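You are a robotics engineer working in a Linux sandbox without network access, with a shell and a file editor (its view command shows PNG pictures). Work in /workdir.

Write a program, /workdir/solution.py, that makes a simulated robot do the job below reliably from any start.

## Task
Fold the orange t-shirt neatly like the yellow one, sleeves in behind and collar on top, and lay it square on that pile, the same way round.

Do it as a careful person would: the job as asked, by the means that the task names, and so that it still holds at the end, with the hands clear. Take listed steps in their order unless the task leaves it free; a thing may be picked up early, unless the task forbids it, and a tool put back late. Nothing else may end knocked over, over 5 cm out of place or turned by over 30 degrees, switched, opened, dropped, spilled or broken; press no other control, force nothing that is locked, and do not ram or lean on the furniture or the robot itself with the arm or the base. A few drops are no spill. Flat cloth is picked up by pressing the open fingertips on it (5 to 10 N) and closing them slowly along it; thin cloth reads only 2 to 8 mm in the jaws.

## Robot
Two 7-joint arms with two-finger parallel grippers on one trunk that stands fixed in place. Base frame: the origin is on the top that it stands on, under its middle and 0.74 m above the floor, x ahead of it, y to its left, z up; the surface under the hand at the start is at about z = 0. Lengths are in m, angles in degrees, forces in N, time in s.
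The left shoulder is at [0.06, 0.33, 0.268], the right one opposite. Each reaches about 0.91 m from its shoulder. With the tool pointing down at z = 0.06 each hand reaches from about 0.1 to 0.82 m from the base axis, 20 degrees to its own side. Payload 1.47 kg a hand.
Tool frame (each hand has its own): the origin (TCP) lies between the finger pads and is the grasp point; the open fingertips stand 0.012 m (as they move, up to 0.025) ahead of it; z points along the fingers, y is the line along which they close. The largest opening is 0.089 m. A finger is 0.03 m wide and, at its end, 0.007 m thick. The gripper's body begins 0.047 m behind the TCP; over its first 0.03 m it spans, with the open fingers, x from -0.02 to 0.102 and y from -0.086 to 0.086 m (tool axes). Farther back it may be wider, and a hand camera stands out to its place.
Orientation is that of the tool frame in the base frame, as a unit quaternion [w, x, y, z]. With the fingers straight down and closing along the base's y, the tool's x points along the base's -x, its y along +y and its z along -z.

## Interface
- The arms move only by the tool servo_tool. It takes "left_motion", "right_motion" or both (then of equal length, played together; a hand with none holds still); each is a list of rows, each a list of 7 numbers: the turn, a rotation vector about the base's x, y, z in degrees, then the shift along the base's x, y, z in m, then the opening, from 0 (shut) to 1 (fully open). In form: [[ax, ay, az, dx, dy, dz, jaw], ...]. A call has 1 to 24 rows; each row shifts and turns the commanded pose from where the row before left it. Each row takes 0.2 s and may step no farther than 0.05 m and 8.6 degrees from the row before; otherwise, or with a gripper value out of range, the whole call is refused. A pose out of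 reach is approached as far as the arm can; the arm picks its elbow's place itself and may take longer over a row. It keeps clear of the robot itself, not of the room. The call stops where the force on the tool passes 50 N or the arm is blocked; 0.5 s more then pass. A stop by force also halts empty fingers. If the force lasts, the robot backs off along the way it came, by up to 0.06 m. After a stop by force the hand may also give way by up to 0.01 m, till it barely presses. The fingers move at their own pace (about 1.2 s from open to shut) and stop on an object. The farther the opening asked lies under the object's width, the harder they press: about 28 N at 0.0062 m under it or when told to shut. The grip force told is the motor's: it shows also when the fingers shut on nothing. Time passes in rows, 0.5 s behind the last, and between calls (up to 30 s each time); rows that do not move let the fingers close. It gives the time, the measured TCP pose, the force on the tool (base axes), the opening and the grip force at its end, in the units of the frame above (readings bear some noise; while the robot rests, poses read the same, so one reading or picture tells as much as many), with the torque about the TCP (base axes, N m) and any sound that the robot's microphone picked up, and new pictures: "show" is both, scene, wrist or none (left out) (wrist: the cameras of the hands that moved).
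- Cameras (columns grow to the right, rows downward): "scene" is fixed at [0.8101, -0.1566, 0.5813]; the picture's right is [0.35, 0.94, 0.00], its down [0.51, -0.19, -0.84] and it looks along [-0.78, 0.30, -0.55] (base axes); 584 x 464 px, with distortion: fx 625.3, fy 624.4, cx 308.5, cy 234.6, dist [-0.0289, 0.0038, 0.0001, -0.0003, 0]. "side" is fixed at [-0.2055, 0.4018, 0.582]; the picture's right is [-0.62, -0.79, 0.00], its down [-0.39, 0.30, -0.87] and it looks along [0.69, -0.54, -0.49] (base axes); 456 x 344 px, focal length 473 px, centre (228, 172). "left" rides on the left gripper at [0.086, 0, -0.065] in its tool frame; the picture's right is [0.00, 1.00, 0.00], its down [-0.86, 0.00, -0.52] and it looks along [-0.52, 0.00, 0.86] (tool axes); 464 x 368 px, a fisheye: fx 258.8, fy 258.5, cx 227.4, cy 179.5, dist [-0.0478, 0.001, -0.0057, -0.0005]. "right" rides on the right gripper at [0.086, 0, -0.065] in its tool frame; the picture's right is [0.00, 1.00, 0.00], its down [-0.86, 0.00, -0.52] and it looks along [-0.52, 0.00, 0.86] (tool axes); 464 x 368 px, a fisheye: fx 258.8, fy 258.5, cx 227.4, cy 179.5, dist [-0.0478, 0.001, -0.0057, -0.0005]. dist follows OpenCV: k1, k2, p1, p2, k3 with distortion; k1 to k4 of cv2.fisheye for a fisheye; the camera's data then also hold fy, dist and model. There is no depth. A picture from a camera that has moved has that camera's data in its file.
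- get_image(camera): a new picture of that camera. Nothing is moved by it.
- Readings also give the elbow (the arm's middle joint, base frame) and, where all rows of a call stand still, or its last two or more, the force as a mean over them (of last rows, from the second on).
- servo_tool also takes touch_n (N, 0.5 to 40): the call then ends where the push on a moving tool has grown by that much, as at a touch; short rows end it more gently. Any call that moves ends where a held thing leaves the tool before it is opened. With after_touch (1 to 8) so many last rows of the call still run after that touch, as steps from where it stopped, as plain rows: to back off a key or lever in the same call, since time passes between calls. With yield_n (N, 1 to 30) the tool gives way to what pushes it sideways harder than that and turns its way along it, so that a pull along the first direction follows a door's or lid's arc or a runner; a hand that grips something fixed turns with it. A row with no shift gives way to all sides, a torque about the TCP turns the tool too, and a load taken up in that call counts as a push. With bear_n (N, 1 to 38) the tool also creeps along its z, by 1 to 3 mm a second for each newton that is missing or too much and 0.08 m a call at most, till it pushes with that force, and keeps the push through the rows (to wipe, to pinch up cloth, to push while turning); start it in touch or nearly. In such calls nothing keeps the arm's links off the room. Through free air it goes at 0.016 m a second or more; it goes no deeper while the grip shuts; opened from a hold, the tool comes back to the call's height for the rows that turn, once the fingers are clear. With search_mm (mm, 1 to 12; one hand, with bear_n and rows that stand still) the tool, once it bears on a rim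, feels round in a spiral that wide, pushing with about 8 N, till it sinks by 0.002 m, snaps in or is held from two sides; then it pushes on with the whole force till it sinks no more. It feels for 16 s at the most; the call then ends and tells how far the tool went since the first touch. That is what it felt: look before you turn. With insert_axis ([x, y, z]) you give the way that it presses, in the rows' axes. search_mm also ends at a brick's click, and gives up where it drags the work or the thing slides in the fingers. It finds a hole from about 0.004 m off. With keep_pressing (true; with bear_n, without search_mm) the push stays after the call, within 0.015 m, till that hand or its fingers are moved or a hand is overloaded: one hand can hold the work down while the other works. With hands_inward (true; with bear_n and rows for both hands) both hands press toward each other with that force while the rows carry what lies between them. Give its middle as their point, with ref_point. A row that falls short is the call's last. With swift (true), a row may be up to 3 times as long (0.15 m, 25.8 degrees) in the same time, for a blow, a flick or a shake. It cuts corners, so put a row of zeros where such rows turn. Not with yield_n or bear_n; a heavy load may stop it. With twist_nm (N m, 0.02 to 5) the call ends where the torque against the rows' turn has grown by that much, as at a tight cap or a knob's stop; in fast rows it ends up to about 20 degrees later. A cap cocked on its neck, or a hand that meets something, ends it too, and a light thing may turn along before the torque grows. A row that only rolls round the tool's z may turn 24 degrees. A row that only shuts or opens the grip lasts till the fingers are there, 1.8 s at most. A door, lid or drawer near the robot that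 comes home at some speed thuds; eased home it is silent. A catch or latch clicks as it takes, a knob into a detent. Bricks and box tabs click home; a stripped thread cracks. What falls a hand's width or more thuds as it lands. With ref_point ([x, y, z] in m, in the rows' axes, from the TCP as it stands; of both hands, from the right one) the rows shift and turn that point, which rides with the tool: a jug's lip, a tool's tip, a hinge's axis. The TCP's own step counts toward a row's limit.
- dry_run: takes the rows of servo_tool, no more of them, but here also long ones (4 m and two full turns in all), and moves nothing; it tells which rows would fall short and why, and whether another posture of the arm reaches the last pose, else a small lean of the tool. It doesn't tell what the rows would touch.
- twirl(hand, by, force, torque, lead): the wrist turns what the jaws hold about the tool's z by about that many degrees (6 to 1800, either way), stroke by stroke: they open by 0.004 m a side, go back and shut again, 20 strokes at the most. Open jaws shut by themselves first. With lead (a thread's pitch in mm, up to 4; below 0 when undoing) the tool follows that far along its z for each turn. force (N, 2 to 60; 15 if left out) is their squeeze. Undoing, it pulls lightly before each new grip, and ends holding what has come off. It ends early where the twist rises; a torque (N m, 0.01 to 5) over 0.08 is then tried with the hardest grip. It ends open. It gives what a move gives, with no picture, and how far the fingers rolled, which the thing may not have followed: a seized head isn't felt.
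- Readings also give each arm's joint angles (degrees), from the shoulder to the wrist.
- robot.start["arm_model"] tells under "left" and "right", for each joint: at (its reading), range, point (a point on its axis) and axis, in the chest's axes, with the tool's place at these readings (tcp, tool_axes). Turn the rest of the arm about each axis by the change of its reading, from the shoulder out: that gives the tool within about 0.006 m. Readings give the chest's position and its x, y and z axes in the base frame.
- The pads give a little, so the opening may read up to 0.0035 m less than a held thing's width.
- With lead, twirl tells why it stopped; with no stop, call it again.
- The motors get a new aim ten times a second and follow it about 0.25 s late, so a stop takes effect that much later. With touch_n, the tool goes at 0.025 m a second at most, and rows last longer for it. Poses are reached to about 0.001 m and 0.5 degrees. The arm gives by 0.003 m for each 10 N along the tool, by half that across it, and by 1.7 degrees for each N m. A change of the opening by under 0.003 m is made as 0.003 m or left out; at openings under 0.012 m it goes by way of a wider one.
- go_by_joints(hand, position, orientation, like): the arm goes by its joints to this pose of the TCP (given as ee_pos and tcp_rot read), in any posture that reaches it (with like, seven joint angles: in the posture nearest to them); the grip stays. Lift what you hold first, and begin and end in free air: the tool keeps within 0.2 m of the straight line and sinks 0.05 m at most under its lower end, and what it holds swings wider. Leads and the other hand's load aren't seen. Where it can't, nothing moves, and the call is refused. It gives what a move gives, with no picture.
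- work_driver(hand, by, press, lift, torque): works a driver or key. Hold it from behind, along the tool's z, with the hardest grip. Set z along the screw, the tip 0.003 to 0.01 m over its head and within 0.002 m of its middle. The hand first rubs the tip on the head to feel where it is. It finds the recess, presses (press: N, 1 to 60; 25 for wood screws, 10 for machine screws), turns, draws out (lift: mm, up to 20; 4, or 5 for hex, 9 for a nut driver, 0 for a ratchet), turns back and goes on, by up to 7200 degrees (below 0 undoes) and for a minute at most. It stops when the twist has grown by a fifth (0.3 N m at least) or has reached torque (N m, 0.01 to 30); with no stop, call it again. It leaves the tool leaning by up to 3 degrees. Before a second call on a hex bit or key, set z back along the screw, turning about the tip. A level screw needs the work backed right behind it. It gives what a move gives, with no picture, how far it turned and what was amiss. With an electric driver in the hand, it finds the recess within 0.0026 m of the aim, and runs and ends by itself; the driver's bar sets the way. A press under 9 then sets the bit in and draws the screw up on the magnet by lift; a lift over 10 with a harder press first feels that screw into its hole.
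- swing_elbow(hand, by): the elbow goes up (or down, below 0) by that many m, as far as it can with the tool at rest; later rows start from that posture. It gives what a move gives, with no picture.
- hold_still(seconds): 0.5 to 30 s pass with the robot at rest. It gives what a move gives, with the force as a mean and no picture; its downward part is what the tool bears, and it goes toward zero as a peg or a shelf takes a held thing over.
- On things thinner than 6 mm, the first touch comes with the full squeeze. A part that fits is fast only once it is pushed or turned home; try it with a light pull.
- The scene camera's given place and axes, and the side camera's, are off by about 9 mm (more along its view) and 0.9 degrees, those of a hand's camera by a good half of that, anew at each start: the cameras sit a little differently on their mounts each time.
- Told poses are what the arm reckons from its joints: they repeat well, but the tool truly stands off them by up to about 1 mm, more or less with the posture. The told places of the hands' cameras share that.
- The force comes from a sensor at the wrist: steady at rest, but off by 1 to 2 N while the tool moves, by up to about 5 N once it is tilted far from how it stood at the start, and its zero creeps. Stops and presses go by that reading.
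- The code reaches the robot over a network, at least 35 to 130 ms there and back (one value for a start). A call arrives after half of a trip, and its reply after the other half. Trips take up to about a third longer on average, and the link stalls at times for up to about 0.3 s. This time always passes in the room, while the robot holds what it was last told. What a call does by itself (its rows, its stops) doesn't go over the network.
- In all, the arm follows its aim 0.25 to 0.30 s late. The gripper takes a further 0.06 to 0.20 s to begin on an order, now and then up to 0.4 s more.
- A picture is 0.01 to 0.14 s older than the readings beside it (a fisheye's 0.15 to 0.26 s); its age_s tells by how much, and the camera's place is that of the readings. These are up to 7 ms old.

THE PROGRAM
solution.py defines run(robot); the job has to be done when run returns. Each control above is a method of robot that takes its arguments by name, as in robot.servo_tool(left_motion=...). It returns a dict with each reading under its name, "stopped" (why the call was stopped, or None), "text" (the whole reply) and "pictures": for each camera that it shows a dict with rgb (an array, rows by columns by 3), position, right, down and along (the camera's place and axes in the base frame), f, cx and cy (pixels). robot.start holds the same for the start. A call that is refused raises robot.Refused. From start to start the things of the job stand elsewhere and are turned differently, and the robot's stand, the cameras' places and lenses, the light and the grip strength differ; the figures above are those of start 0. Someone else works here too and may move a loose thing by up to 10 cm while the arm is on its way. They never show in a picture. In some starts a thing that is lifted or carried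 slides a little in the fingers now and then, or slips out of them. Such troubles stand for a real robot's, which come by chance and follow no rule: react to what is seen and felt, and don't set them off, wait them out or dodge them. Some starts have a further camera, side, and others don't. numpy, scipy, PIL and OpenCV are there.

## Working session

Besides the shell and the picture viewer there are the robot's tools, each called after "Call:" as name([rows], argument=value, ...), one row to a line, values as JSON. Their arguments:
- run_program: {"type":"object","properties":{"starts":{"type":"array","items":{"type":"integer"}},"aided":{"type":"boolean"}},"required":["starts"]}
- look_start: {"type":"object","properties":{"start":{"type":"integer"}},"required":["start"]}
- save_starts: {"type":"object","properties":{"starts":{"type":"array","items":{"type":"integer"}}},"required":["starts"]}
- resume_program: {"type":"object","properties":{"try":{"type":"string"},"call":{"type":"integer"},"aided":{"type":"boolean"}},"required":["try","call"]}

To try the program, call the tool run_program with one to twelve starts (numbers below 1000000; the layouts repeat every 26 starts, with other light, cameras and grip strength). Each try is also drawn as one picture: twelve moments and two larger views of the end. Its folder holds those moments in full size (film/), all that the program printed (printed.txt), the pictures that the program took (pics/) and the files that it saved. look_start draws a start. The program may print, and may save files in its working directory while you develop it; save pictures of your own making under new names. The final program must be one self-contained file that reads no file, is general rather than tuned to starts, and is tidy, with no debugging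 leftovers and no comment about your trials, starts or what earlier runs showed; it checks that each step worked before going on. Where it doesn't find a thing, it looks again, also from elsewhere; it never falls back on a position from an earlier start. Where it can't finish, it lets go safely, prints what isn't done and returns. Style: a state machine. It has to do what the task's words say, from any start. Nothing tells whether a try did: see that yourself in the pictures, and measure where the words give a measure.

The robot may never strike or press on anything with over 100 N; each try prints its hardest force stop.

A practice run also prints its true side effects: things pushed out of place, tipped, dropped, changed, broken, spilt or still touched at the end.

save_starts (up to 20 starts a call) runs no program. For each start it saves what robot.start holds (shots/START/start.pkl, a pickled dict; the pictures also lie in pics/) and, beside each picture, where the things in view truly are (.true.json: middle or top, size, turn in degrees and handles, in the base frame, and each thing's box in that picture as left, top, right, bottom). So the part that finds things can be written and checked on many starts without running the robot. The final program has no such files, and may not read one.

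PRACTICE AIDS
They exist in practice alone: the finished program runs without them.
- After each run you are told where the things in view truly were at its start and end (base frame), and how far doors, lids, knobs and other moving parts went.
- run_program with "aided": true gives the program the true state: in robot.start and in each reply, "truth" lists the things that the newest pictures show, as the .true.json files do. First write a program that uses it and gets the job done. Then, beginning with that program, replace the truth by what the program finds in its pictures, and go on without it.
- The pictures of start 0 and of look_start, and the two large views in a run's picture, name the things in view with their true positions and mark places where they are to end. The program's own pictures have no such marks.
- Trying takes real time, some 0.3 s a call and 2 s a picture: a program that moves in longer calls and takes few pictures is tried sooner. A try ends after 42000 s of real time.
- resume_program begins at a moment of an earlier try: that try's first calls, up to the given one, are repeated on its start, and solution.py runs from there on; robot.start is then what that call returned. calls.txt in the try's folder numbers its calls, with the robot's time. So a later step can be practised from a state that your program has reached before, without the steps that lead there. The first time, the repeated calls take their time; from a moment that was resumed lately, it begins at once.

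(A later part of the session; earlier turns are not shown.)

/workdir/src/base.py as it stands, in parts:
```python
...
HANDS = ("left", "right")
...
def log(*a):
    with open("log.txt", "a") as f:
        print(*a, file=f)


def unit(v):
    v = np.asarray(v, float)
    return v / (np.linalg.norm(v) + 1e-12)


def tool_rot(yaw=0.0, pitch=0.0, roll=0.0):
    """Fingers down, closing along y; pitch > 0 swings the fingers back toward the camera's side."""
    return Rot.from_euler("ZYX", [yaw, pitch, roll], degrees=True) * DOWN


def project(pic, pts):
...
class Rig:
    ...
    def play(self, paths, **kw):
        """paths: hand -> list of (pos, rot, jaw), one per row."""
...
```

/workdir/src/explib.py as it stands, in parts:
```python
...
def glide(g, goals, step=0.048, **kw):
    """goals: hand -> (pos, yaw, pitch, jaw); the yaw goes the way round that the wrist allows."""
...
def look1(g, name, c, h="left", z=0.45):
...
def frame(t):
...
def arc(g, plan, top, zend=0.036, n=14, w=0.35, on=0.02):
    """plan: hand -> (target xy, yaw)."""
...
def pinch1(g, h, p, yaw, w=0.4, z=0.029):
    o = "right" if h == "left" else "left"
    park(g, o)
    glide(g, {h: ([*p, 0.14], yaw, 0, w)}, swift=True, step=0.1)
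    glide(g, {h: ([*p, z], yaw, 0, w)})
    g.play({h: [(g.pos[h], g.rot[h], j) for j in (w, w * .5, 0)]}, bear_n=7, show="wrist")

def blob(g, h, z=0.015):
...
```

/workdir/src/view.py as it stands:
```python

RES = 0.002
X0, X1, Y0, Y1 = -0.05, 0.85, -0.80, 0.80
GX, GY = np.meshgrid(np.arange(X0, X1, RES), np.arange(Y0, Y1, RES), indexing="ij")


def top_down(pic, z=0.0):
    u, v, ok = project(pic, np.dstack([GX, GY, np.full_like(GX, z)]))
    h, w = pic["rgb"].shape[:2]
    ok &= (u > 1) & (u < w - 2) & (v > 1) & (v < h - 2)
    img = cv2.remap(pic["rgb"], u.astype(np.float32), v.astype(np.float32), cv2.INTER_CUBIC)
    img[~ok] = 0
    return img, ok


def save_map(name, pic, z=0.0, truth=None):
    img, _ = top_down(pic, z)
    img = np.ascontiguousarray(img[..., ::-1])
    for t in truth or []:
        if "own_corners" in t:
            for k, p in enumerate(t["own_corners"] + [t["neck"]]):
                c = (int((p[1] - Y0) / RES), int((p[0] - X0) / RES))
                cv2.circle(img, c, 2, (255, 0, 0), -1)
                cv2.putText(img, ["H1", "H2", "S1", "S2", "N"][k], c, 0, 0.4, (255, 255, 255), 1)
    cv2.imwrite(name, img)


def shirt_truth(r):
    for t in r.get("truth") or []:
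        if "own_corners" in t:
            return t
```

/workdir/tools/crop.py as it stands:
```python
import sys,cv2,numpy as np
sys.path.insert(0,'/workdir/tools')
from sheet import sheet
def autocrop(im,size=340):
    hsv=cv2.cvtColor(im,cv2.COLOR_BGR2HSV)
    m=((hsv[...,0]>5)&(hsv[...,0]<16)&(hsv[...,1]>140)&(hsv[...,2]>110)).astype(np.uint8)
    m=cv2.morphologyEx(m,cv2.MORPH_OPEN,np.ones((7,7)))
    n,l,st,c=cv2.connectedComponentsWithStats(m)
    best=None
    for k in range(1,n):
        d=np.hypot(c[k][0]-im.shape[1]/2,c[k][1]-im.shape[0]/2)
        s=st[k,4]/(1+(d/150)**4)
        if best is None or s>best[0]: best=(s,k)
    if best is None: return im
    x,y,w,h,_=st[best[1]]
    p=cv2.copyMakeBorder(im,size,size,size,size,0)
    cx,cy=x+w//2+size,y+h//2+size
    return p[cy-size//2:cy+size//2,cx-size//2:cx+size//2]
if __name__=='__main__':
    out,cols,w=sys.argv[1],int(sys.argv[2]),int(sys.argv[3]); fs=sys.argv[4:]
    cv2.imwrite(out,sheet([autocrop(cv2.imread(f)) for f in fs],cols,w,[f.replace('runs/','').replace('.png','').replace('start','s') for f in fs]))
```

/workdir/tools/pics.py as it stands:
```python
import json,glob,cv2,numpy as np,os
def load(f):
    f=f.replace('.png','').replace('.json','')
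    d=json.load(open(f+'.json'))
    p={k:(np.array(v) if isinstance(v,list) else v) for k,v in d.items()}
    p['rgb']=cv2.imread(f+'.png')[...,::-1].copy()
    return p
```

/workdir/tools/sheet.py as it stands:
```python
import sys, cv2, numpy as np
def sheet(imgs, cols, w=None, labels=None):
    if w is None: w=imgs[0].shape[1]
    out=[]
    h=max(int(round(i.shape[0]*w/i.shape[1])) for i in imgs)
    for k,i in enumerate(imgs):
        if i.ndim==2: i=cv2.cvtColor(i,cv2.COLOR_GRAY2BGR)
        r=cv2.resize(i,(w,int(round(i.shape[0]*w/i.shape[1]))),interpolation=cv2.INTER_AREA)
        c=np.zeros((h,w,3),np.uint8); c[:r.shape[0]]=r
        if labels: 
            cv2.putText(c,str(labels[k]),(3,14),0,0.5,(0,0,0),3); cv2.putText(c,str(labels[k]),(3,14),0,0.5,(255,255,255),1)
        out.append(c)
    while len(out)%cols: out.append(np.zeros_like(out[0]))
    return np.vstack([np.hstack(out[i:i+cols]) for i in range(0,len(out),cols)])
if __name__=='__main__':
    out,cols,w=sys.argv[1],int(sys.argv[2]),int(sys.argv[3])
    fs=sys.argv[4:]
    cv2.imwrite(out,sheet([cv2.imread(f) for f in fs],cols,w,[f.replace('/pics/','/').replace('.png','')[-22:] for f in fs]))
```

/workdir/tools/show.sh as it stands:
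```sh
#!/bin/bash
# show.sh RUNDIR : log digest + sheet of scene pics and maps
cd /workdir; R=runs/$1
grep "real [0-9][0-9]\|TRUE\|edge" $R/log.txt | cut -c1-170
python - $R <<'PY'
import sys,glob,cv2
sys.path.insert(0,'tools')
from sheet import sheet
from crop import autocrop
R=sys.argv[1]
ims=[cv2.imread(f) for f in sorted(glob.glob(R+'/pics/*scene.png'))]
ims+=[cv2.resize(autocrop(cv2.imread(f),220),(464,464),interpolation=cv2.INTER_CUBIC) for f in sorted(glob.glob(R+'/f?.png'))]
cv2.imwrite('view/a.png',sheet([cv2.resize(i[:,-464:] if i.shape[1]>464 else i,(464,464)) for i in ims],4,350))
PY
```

View /workdir/view/a.png

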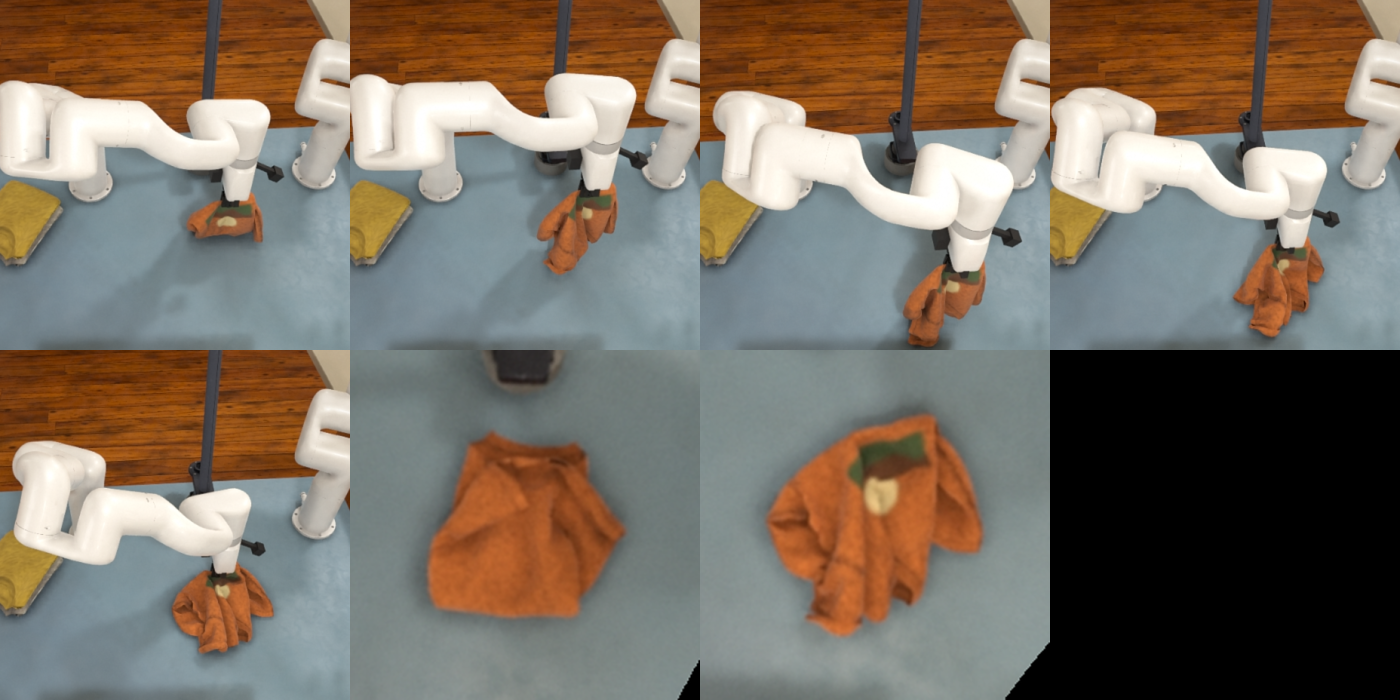

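```bash
cd /workdir && cat >> src/explib.py <<'EOF'

def pinch2(g, L, R, yl, yr, w=0.4, pitch=-8, z=0.031):
    d = unit(L - R)
    glide(g, {"left": ([*(L + .06 * d), 0.2], yl, pitch, w), "right": ([*(R - .06 * d), 0.2], yr, pitch, w)}, swift=True, step=0.1)
    for zz in (0.08, z):
        glide(g, {"left": ([*L, zz], yl, pitch, w), "right": ([*R, zz], yr, pitch, w)})
    g.play({h: [(g.pos[h], g.rot[h], j) for j in (w, w * .5, 0)] for h in HANDS}, bear_n=7, show="wrist")
EOF
cat > src/e2.py <<'EOF'

def run(robot):
    g = Rig(robot)
    t = shirt_truth(robot.start)
    N = np.array(t["neck"][:2])
    O = np.array([0.528, -0.003])
    u = unit(N - O); v = -np.array([-u[1], u[0]])
    P = lambda a, b: O + a * v + b * u
    print(tool_rot(270, -8).as_matrix().round(2).tolist())
    pinch2(g, P(.08, .014), P(-.08, .012), 270, 90)
    arc(g, {"left": (P(.08, .385), 0), "right": (P(-.08, .385), 0)}, 0.14, zend=0.05, n=18, on=0.0)
    look1(g, "f0", (0.25, 0.0), "right")
    B = blob(g, "right")
    x = B[:, 0].max()
    E = B[B[:, 0] > x - 0.04]
    yl, yr = E[:, 1].max() - 0.018, E[:, 1].min() + 0.018
    xl, xr = [B[np.abs(B[:, 1] - y) < 0.01, 0].max() - 0.016 for y in (yl, yr)]
    log("edge", xl, yl, xr, yr)
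    pinch2(g, np.array([xl, yl]), np.array([xr, yr]), 270, 90, w=0.55, z=0.036)
    both = lambda x, z, j=0, **k: glide(g, {"left": ([x, yl, z], 270, -8, j), "right": ([x, yr, z], 90, -8, j)}, step=0.03, **k)
    both(0.27, 0.2, show="scene")
    both(0.3, 0.28, show="scene")
    both(0.47, 0.26, show="scene")
    both(0.36, 0.15, show="scene")
    both(0.23, 0.045, show="scene")
    both(0.23, 0.045, 0.35)
    both(0.22, 0.1, 0.35)
    look1(g, "f1", (0.33, 0.0), "right")
EOF
python - <<'EOF'
exec(open('src/base.py').read())
print(tool_rot(270,-8).as_matrix().round(2), tool_rot(90,-8).as_matrix().round(2))
EOF
```

```text
[[ 0.    1.   -0.  ]
 [ 0.99 -0.   -0.14]
 [-0.14  0.   -0.99]] [[-0.   -1.    0.  ]
 [-0.99  0.    0.14]
 [-0.14  0.   -0.99]]
```

```bash
cd /workdir && sed -i '/print(tool_rot/d' src/e2.py && cat src/base.py src/view.py src/explib.py src/e2.py > solution.py
```

```text
(no output)
```

Call:
resume_program(try="009_start4", call=85, aided=true)

```text
start 4: the program ran to its end; ended at 250 s after 24 calls; force stops 0; side effects: none; picture: runs/013_start4/film.png
truly, at the start (base frame, m): orange t-shirt middle [0.302, -0.162, 0.026], its own corners (two of the hem, then the upper outer ends) [[0.317, -0.174, 0.001], [0.304, -0.108, 0.001], [0.296, -0.067, 0.005], [0.34, -0.253, 0.001]], the middle of its top edge [0.341, -0.053, 0.001], 24% lying open; folded yellow t-shirt middle [0.183, -0.533, 0.031], turned -120.0 degrees; wringer leaflet middle [0.701, -0.19, 0.133], turned 90.0 degrees; folded white t-shirt middle [0.192, -0.53, 0.01], turned -123.0 degrees
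truly, at the end (base frame, m): orange t-shirt middle [0.281, -0.003, 0.015], its own corners (two of the hem, then the upper outer ends) [[0.378, 0.105, 0.017], [0.374, -0.06, 0.002], [0.267, -0.049, 0.015], [0.311, 0.03, 0.021]], the middle of its top edge [0.397, -0.013, 0.002], 28% lying open
```

```bash
cd /workdir && tools/show.sh 013_start4
```

```text
t=209.8 real 64.5 None ('left', [0.5189, 0.0755, 0.0283], [-0.4, -0.2, 7.6], 0.0041) ('right', [0.5142, -0.0811, 0.03], [-0.4, -0.1, 7.1], 0.0055)
t=216.5 real 54.6 None ('left', [0.1451, 0.0939, 0.1043], [0.2, 0.1, 0.1], 0.0307) ('right', [0.1388, -0.0659, 0.1053], [0.2, -0.1, -0.1], 0.0307)
   TRUE [[0.12, 0.076, 0.019], [0.107, -0.043, 0.013], [0.242, -0.041, 0.008], [0.236, 0.012, 0.009]] [0.122, 0.011, 0.002] 0.28 0.043
edge 0.30800000000000033 0.07800000000000075 0.2940000000000003 -0.08199999999999942
t=231.2 real 51.7 None ('left', [0.3087, 0.0761, 0.0306], [0.2, 0.5, 6.9], 0.0077) ('right', [0.2952, -0.079, 0.0322], [0.1, -0.1, 8.3], 0.0089)
t=233.0 real 26.0 None ('left', [0.2691, 0.0788, 0.1973], [0.1, -1.6, 0.2], 0.0072) ('right', [0.2682, -0.0841, 0.1976], [0.3, 1.3, -0.4], 0.0084)
t=234.2 real 15.8 None ('left', [0.3, 0.0776, 0.2802], [0.2, -0.4, -0.1], 0.0072) ('right', [0.3001, -0.0817, 0.2803], [-0.1, 0.5, -0.5], 0.0084)
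t=236.8 real 34.9 None ('left', [0.4695, 0.0783, 0.2594], [0.0, -0.5, -0.1], 0.0072) ('right', [0.4704, -0.0814, 0.2594], [0.0, 0.5, -0.3], 0.0084)
t=239.4 real 32.1 None ('left', [0.3609, 0.0787, 0.1511], [0.3, -0.8, 0.1], 0.0072) ('right', [0.3603, -0.0822, 0.1506], [0.1, 0.8, -0.2], 0.0084)
t=241.2 real 24.0 None ('left', [0.2307, 0.0778, 0.0442], [0.5, -0.7, 0.9], 0.0072) ('right', [0.2305, -0.0822, 0.0453], [0.5, 0.8, 0.6], 0.0084)
t=242.5 real 14.8 None ('left', [0.2293, 0.0783, 0.0454], [0.0, -0.1, 0.2], 0.0312) ('right', [0.2294, -0.082, 0.0445], [0.0, -0.3, 0.2], 0.0312)
   TRUE [[0.378, 0.105, 0.017], [0.374, -0.06, 0.002], [0.267, -0.049, 0.015], [0.311, 0.03, 0.021]] [0.397, -0.013, 0.002] 0.28 0.042
```

View /workdir/view/a.png

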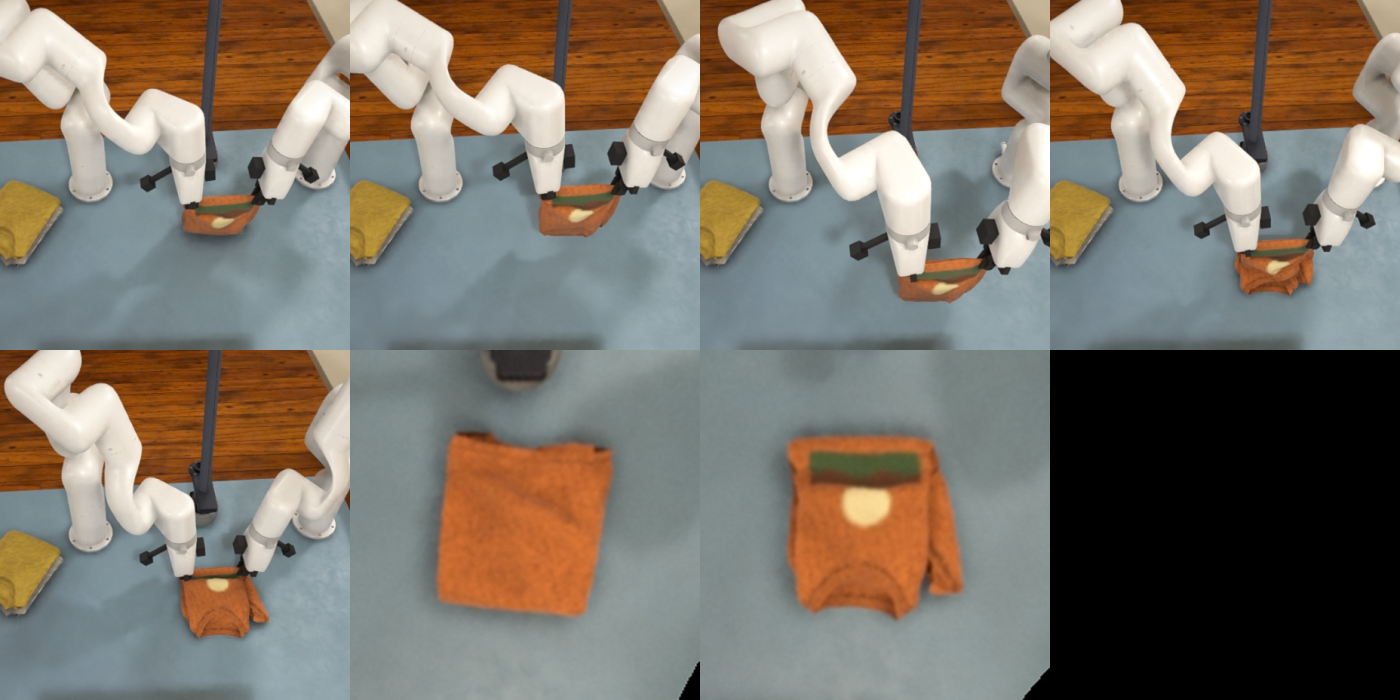

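```bash
cd /workdir
cat > src/e2.py <<'EOF'

def run(robot):
    g = Rig(robot)
    t = shirt_truth(robot.start)
    O, u, v = frame(t)
    P = lambda a, b: O + a * v + b * u
    for k, (h, a, b, to, yaw, top) in enumerate([("left", .138, .02, .022, 180, .04), ("left", -.138, .02, -.022, 0, .04), ("right", .185, .30, .03, 180, .06), ("left", -.175, .31, -.04, 180, .06)]):
        pinch1(g, h, P(a, b), yaw)
        arc(g, {h: (P(to, b), yaw)}, top, on=0.01)
        if k in (1, 3):
            look1(g, "f%d" % k, (0.33, 0.0), h)
    B = blob(g, h, 0.008)
    def ends(B, sign, depth, inset):
        x = (sign * B[:, 0]).max()
        E = B[sign * B[:, 0] > x - depth]
        ys = E[:, 1].max() - 0.018, E[:, 1].min() + 0.018
        out = [np.array([sign * ((sign * B[np.abs(B[:, 1] - y) < 0.01, 0]).max() - inset), y]) for y in ys]
        log("edge", out)
        return out
    L, R = ends(B, 1, 0.04, 0.014)
    pinch2(g, L, R, 270, 90, pitch=-10)
    d = np.linalg.norm(L - R) / 2
    arc(g, {"left": (P(d, .355), 0), "right": (P(-d, .355), 0)}, 0.13, zend=0.05, n=18, on=0.0)
    look1(g, "f4", (0.25, 0.0), "right")
    L, R = ends(blob(g, "right"), -1, 0.07, 0.016)
    pinch2(g, L, R, 270, 90, w=0.55, z=0.036, pitch=-10)
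    both = lambda x, z, j=0, **k: glide(g, {"left": ([x, L[1], z], 270, -10, j), "right": ([x, R[1], z], 90, -10, j)}, step=0.03, **k)
    both(0.26, 0.18)
    both(0.28, 0.28, show="scene")
    both(0.22, 0.24)
    both(0.33, 0.14, show="scene")
    both(0.45, 0.045, show="scene")
    both(0.45, 0.045, 0.35)
    both(0.46, 0.1, 0.35)
    look1(g, "f5", (0.33, 0.0), "right")
EOF
cat src/base.py src/view.py src/explib.py src/e2.py > solution.py
```

```text
(no output)
```

Call:
resume_program(try="008_start4", call=53, aided=true)

```text
start 4: the program ran to its end; ended at 244 s after 50 calls; force stops 0; side effects: none; picture: runs/014_start4/film.png
truly, at the start (base frame, m): orange t-shirt middle [0.302, -0.162, 0.026], its own corners (two of the hem, then the upper outer ends) [[0.317, -0.174, 0.001], [0.304, -0.108, 0.001], [0.296, -0.067, 0.005], [0.34, -0.253, 0.001]], the middle of its top edge [0.341, -0.053, 0.001], 24% lying open; folded yellow t-shirt middle [0.183, -0.533, 0.031], turned -120.0 degrees; wringer leaflet middle [0.701, -0.19, 0.133], turned 90.0 degrees; folded white t-shirt middle [0.192, -0.53, 0.01], turned -123.0 degrees
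truly, at the end (base frame, m): orange t-shirt middle [0.325, -0.074, 0.024], its own corners (two of the hem, then the upper outer ends) [[0.256, -0.126, 0.029], [0.388, -0.107, 0.038], [0.335, -0.061, 0.026], [0.288, -0.052, 0.032]], the middle of its top edge [0.375, -0.148, 0.004], 23% lying open
```

```bash
cd /workdir && tools/show.sh 014_start4
```

```text
t=129.9 real 49.2 None ('left', [0.5119, 0.1279, 0.0274], [0.0, -0.1, 5.2], 0.0048)
t=134.9 real 27.8 None ('left', [0.5076, 0.0052, 0.0931], [0.2, 0.2, -0.1], 0.0317)
t=145.8 real 50.9 None ('left', [0.5086, -0.1474, 0.027], [0.2, 2.0, 7.2], 0.0053)
t=150.9 real 31.9 None ('left', [0.507, -0.0199, 0.0916], [0.0, 0.3, 0.1], 0.0305)
   TRUE [[0.53, 0.015, 0.02], [0.531, -0.042, 0.023], [0.258, -0.206, 0.008], [0.254, 0.17, 0.001]] [0.118, -0.001, 0.002] 0.7 0.028
t=166.3 real 22.7 None ('right', [0.2325, 0.1818, 0.0281], [-0.3, 0.7, 5.8], 0.0036)
t=171.3 real 32.3 None ('right', [0.2287, 0.0119, 0.0917], [0.2, 0.0, -0.1], 0.0317)
t=183.1 real 49.5 None ('left', [0.218, -0.1804, 0.0268], [0.4, 1.3, 7.7], 0.0043)
t=188.1 real 36.2 None ('left', [0.2178, -0.0347, 0.0924], [0.4, 0.0, -0.1], 0.0307)
   TRUE [[0.521, 0.002, 0.017], [0.529, -0.032, 0.021], [0.255, -0.052, 0.018], [0.261, 0.022, 0.012]] [0.122, 0.002, 0.002] 0.52 0.033
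edge [array([0.528, 0.04 ]), array([ 0.518, -0.086])]
t=201.3 real 34.6 None ('left', [0.5295, 0.0384, 0.0299], [-1.5, 0.0, 6.8], 0.0043) ('right', [0.5201, -0.0834, 0.028], [-1.4, -0.8, 8.5], 0.0048)
t=207.7 real 68.3 None ('left', [0.174, 0.0589, 0.1052], [0.2, 0.2, -0.1], 0.0312) ('right', [0.1716, -0.0698, 0.1054], [0.1, -0.2, -0.3], 0.0307)
   TRUE [[0.136, 0.025, 0.004], [0.133, 0.002, 0.007], [0.256, -0.042, 0.015], [0.27, 0.021, 0.011]] [0.132, 0.006, 0.002] 0.27 0.046
edge [array([0.134, 0.084]), array([ 0.138, -0.084])]
t=225.1 real 80.5 None ('left', [0.1346, 0.0812, 0.0281], [-0.1, 1.9, 7.0], 0.0) ('right', [0.1388, -0.0802, 0.0304], [1.5, -0.7, 7.1], 0.0041)
t=227.3 real 20.1 None ('left', [0.2596, 0.0852, 0.1788], [0.0, 0.0, -0.1], 0.0) ('right', [0.2592, -0.086, 0.1775], [-0.1, 0.0, -0.7], 0.0031)
t=228.7 real 13.4 None ('left', [0.2794, 0.0839, 0.2797], [0.4, 0.1, -0.1], 0.0) ('right', [0.2792, -0.084, 0.2801], [0.0, -0.1, -0.8], 0.0031)
t=230.1 real 13.8 None ('left', [0.2207, 0.0835, 0.2397], [0.3, 0.0, 0.3], 0.0) ('right', [0.2209, -0.0841, 0.2399], [0.2, -0.2, -0.6], 0.0031)
t=231.7 real 16.9 None ('left', [0.3298, 0.0837, 0.1406], [0.2, 0.0, 0.1], 0.0) ('right', [0.3293, -0.0847, 0.1391], [-0.2, -0.2, -0.4], 0.0031)
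t=234.3 real 27.4 None ('left', [0.4495, 0.0847, 0.0464], [0.3, 0.1, -0.1], 0.0) ('right', [0.4497, -0.0835, 0.0454], [-0.3, -0.2, 0.0], 0.0031)
t=235.6 real 12.2 None ('left', [0.4492, 0.0838, 0.0438], [0.2, -0.2, 0.2], 0.0307) ('right', [0.4506, -0.0834, 0.0453], [0.1, -0.1, -0.1], 0.0312)
t=237.6 real 10.2 None ('left', [0.4608, 0.0838, 0.1002], [0.1, 0.0, 0.3], 0.0307) ('right', [0.4595, -0.0849, 0.1], [0.1, -0.1, -0.2], 0.0312)
   TRUE [[0.256, -0.126, 0.029], [0.388, -0.107, 0.038], [0.335, -0.061, 0.026], [0.288, -0.052, 0.032]] [0.375, -0.148, 0.004] 0.23 0.062
```

View /workdir/view/a.png

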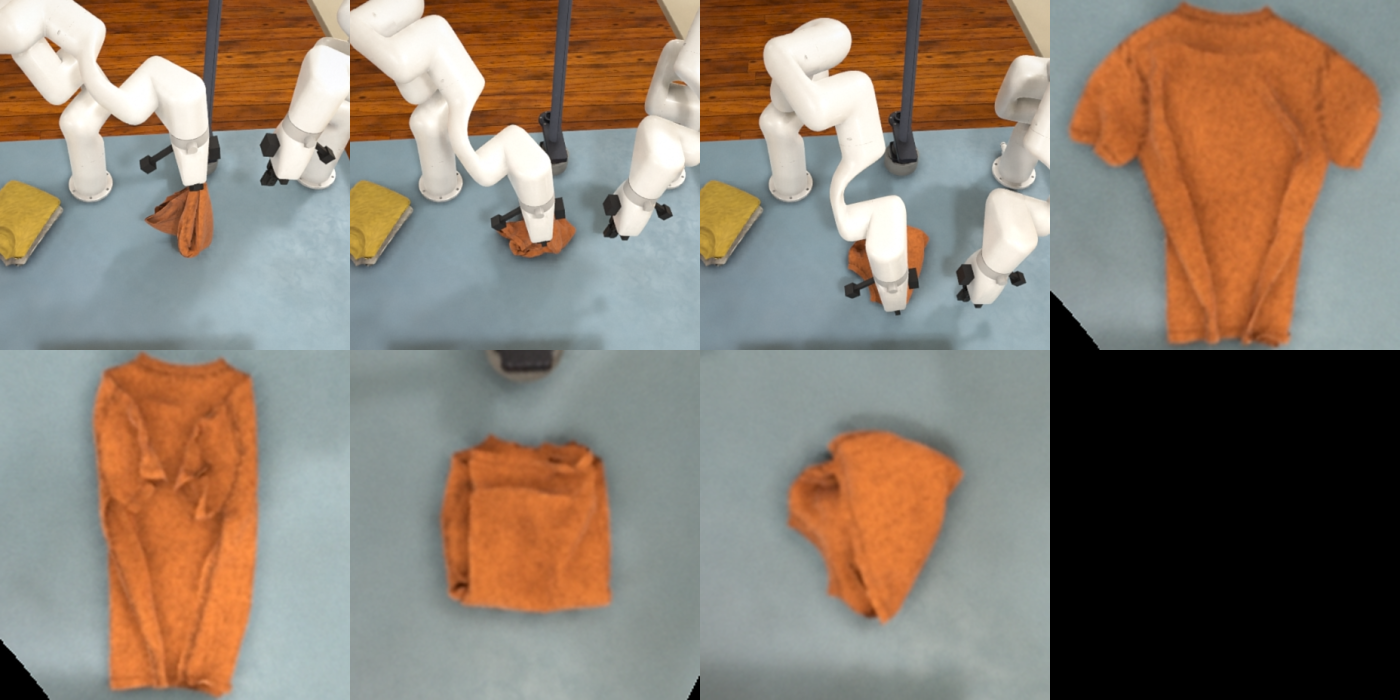

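```bash
cd /workdir
python - <<'EOF'
import pickle
s=pickle.load(open('/workdir/shots/0/start.pkl','rb'))
print([k for k in s])
m=s['arm_model']['left']
import pprint; pprint.pprint(m,width=200,compact=True)
EOF
cat > src/e2.py <<'EOF'

def rows(g, h, keys):
    out, p0, r0 = [], g.pos[h], g.rot[h]
    for p, yaw, pitch in keys:
        r = tool_rot(yaw, pitch)
        out.append([float(x) for x in [*(r * r0.inv()).as_rotvec(degrees=True), *(np.array(p) - p0), 0.4]])
        p0, r0 = np.array(p), r
    return out


def run(robot):
    g = Rig(robot)
    def dry(L, R=None):
        t = time.time()
        a = {"left_motion": rows(g, "left", L)}
        if R: a["right_motion"] = rows(g, "right", R)
        r = robot.dry_run(**a)
        print(round(time.time() - t, 1), {k: v for k, v in r.items() if k != "truth"})
    dry([((.35, .15, .2), 90, 0), ((.35, .15, .04), 180, 0)])
    dry([((.35, .15, .2), 90, 0), ((.75, -.15, .04), 180, 0)])
    dry([((.35, .15, .2), 90, 0), ((.35, .15, .2), 180, 0), ((.35, .15, .2), 270, 0), ((.35, .15, .2), 340, 0)])
    dry([((.35, .15, .2), 90, 0), ((.35, .03, .2), 180, 0)], [((.35, -.15, .2), 90, 0), ((.35, -.03, .2), 180, 0)])
    dry([((.35, .15, .2), 90, 0), ((.08, .0, .05), 90, 0)])
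EOF
cat src/base.py src/view.py src/explib.py src/e2.py > solution.py
```

```text
['stopped', 'text', 'time_s', 'left_ee_pos', 'left_tcp_rot', 'left_contact_force', 'left_wrist_torque', 'left_grip_width', 'left_gripper_force', 'left_joint angles', 'left_elbow', 'right_ee_pos', 'right_tcp_rot', 'right_contact_force', 'right_wrist_torque', 'right_grip_width', 'right_gripper_force', 'right_joint angles', 'right_elbow', 'chest position', 'chest axes', 'pictures', 'arm_model']
{'at': [60.98, -36.37, -23.79, 124.14, -13.91, 89.84, -138.58],
 'axis': [[0.0, 0.0, -1.0], [0.8744, 0.4851, 0.0], [0.2877, -0.5186, -0.8052], [0.6425, 0.728, -0.2392], [-0.7493, 0.6623, 0.0028], [0.6623, 0.7493, 0.0012], [-0.0008, -0.0009, 1.0]],
 'point': [[0.06, 0.33, 0.0], [0.06, 0.33, 0.0], [-0.0243, 0.4819, 0.236], [0.013, 0.4584, 0.2644], [0.2821, 0.2453, 0.3387], [0.2821, 0.2453, 0.3387], [0.3391, 0.1951, 0.2417]],
 'range': [[-175.0, 175.0], [-116.0, 118.0], [-175.0, 175.0], [-3.0, 181.0], [-175.0, 175.0], [-95.0, 178.0], [-175.0, 175.0]],
 'slides': [False, False, False, False, False, False, False],
 'tcp': [0.3392, 0.1952, 0.0919],
 'tool_axes': [[-1.0, 0.001, -0.0008], [0.001, 1.0, 0.0009], [0.0008, 0.0009, -1.0]]}
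```

Call:
run_program(starts=[0])

```text
start 0: the program ran to its end; ended at 0 s after 5 calls; force stops 0; side effects: none; picture: runs/015_start0/film.png
truly, at the start (base frame, m): orange t-shirt middle [0.342, 0.033, 0.026], its own corners (two of the hem, then the upper outer ends) [[0.361, 0.034, 0.001], [0.306, 0.072, 0.001], [0.271, 0.095, 0.005], [0.433, -0.006, 0.001]], the middle of its top edge [0.293, 0.137, 0.001], 24% lying open; folded yellow t-shirt middle [0.396, -0.349, 0.031], turned -71.0 degrees; folded white t-shirt middle [0.405, -0.339, 0.01], turned -74.0 degrees; wringer leaflet middle [0.751, 0.01, 0.133], turned 90.0 degrees
truly, at the end (base frame, m): orange t-shirt middle [0.342, 0.033, 0.026], its own corners (two of the hem, then the upper outer ends) [[0.361, 0.034, 0.001], [0.306, 0.072, 0.001], [0.271, 0.095, 0.005], [0.433, -0.006, 0.001]], the middle of its top edge [0.293, 0.137, 0.001], 24% lying open; folded yellow t-shirt middle [0.396, -0.349, 0.031], turned -71.0 degrees; folded white t-shirt middle [0.405, -0.339, 0.01], turned -74.0 degrees; wringer leaflet middle [0.751, 0.01, 0.133], turned 90.0 degrees
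0.1 {'stopped': None, 'text': 'every row is in reach', 'every row is in reach': '', 'pictures': {}}
0.5 {'stopped': None, 'text': 'left hand would fall short: row 2 (row 2: the arm is stretched; short by 0.124 m and 21.0 degrees; no clear posture reaches the last pose from here)', 'left hand would fall short': 'row 2 (row 2: the arm is stretched; short by 0.124 m and 21.0 degrees; no clear posture reaches the last pose from here)', 'pictures': {}}
0.1 {'stopped': None, 'text': 'every row is in reach', 'every row is in reach': '', 'pictures': {}}
0.4 {'stopped': None, 'text': 'right hand would fall short: row 2 (row 2: joint 2, 7 at its end (1 is at the shoulder); short by 0.112 m and 85.0 degrees; another posture of the arm reaches the last pose)', 'right hand would fall short': 'row 2 (row 2: joint 2, 7 at its end (1 is at the shoulder); short by 0.112 m and 85.0 degrees; another posture of the arm reaches the last pose)', 'pictures': {}}
0.4 {'stopped': None, 'text': "left hand would fall short: row 2 (row 2: the arm would meet the robot's body; short by 0.027 m and 0.0 degrees; no clear posture reaches the last pose from here)", 'left hand would fall short': "row 2 (row 2: the arm would meet the robot's body; short by 0.027 m and 0.0 degrees; no clear posture reaches the last pose from here)", 'pictures': {}}
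```

```bash
cd /workdir
cat > /tmp/stat.py <<'EOF'
import sys,glob,json,numpy as np,cv2
sys.path.insert(0,'/workdir/tools')
from pics import load
exec(open('/workdir/src/base.py').read())
rows={}
for k in range(23):
    d=glob.glob(f'/workdir/runs/00[56]_start{k}')[0]
    T={}
    for f in glob.glob(f'/workdir/shots/{k}/pics/*.true.json'):
        for t in json.load(open(f))['things']: T[t['name']]=t
    for f in sorted(glob.glob(d+'/pics/002_[lr]*.png')):
        p=load(f); rgb=cv2.GaussianBlur(p['rgb'].astype(np.float32),(0,0),.8)+8
        a=np.log(rgb[...,0]/rgb[...,1]); b=np.log(rgb[...,1]/rgb[...,2]); w=a+b
        c=np.zeros(w.shape,bool); c[10:230,60:400]=1
        lo,hi=np.percentile(w[c],[10,40]); m=c&(w>lo)&(w<hi)
        a-=np.median(a[m]); b-=np.median(b[m])
        for n,t in T.items():
            if 'white' in n or 'leaf' in n: continue
            g=np.mgrid[-.05:.05:15j,-.05:.05:15j].reshape(2,-1).T
            P=np.c_[g+t['centre'][:2],np.full(len(g),.04)]
            u,v,ok=project(p,P); ok&=(u>5)&(u<458)&(v>5)&(v<200)
            if ok.mean()<.9: continue
            A=a[v[ok].astype(int),u[ok].astype(int)];B=b[v[ok].astype(int),u[ok].astype(int)]
            rows.setdefault(n,[]).append([*np.percentile(A,[10,50,90]),*np.percentile(B,[10,50,90]),*np.percentile(A/(A+B),[10,50,90])])
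        t=c&(a+b<.18)
        rows.setdefault('table',[]).append([*np.percentile(a[t],[1,50,99]),*np.percentile(b[t],[1,50,99]),0,0,0])
for n,r in rows.items():
    r=np.array(r); print(n,len(r)); print(np.percentile(r,[0,10,50,90,100],axis=0).round(2))
EOF
python /tmp/stat.py
```

```text
orange t-shirt 40
[[0.5  0.64 0.68 0.36 0.55 0.64 0.49 0.5  0.52]
 [0.62 0.67 0.7  0.5  0.61 0.67 0.49 0.51 0.53]
 [0.66 0.68 0.73 0.57 0.65 0.69 0.5  0.51 0.54]
 [0.68 0.7  0.74 0.6  0.68 0.72 0.51 0.52 0.55]
 [0.69 0.71 0.74 0.63 0.69 0.73 0.51 0.54 0.58]]
table 46
[[-0.21  0.    0.1  -0.06  0.    0.03  0.    0.    0.  ]
 [-0.04  0.    0.11 -0.03  0.    0.04  0.    0.    0.  ]
 [-0.02  0.01  0.12 -0.02  0.    0.05  0.    0.    0.  ]
 [-0.02  0.01  0.13 -0.01  0.01  0.07  0.    0.    0.  ]
 [-0.01  0.01  0.13 -0.01  0.01  0.3   0.    0.    0.  ]]
folded yellow t-shirt 36
[[0.28 0.29 0.3  0.79 0.81 0.85 0.25 0.26 0.26]
 [0.31 0.32 0.32 0.82 0.85 0.87 0.26 0.26 0.27]
 [0.32 0.33 0.34 0.87 0.9  0.93 0.26 0.27 0.28]
 [0.34 0.35 0.36 0.89 0.92 0.96 0.27 0.28 0.29]
 [0.36 0.36 0.37 0.91 0.94 0.98 0.29 0.3  0.3 ]]
```

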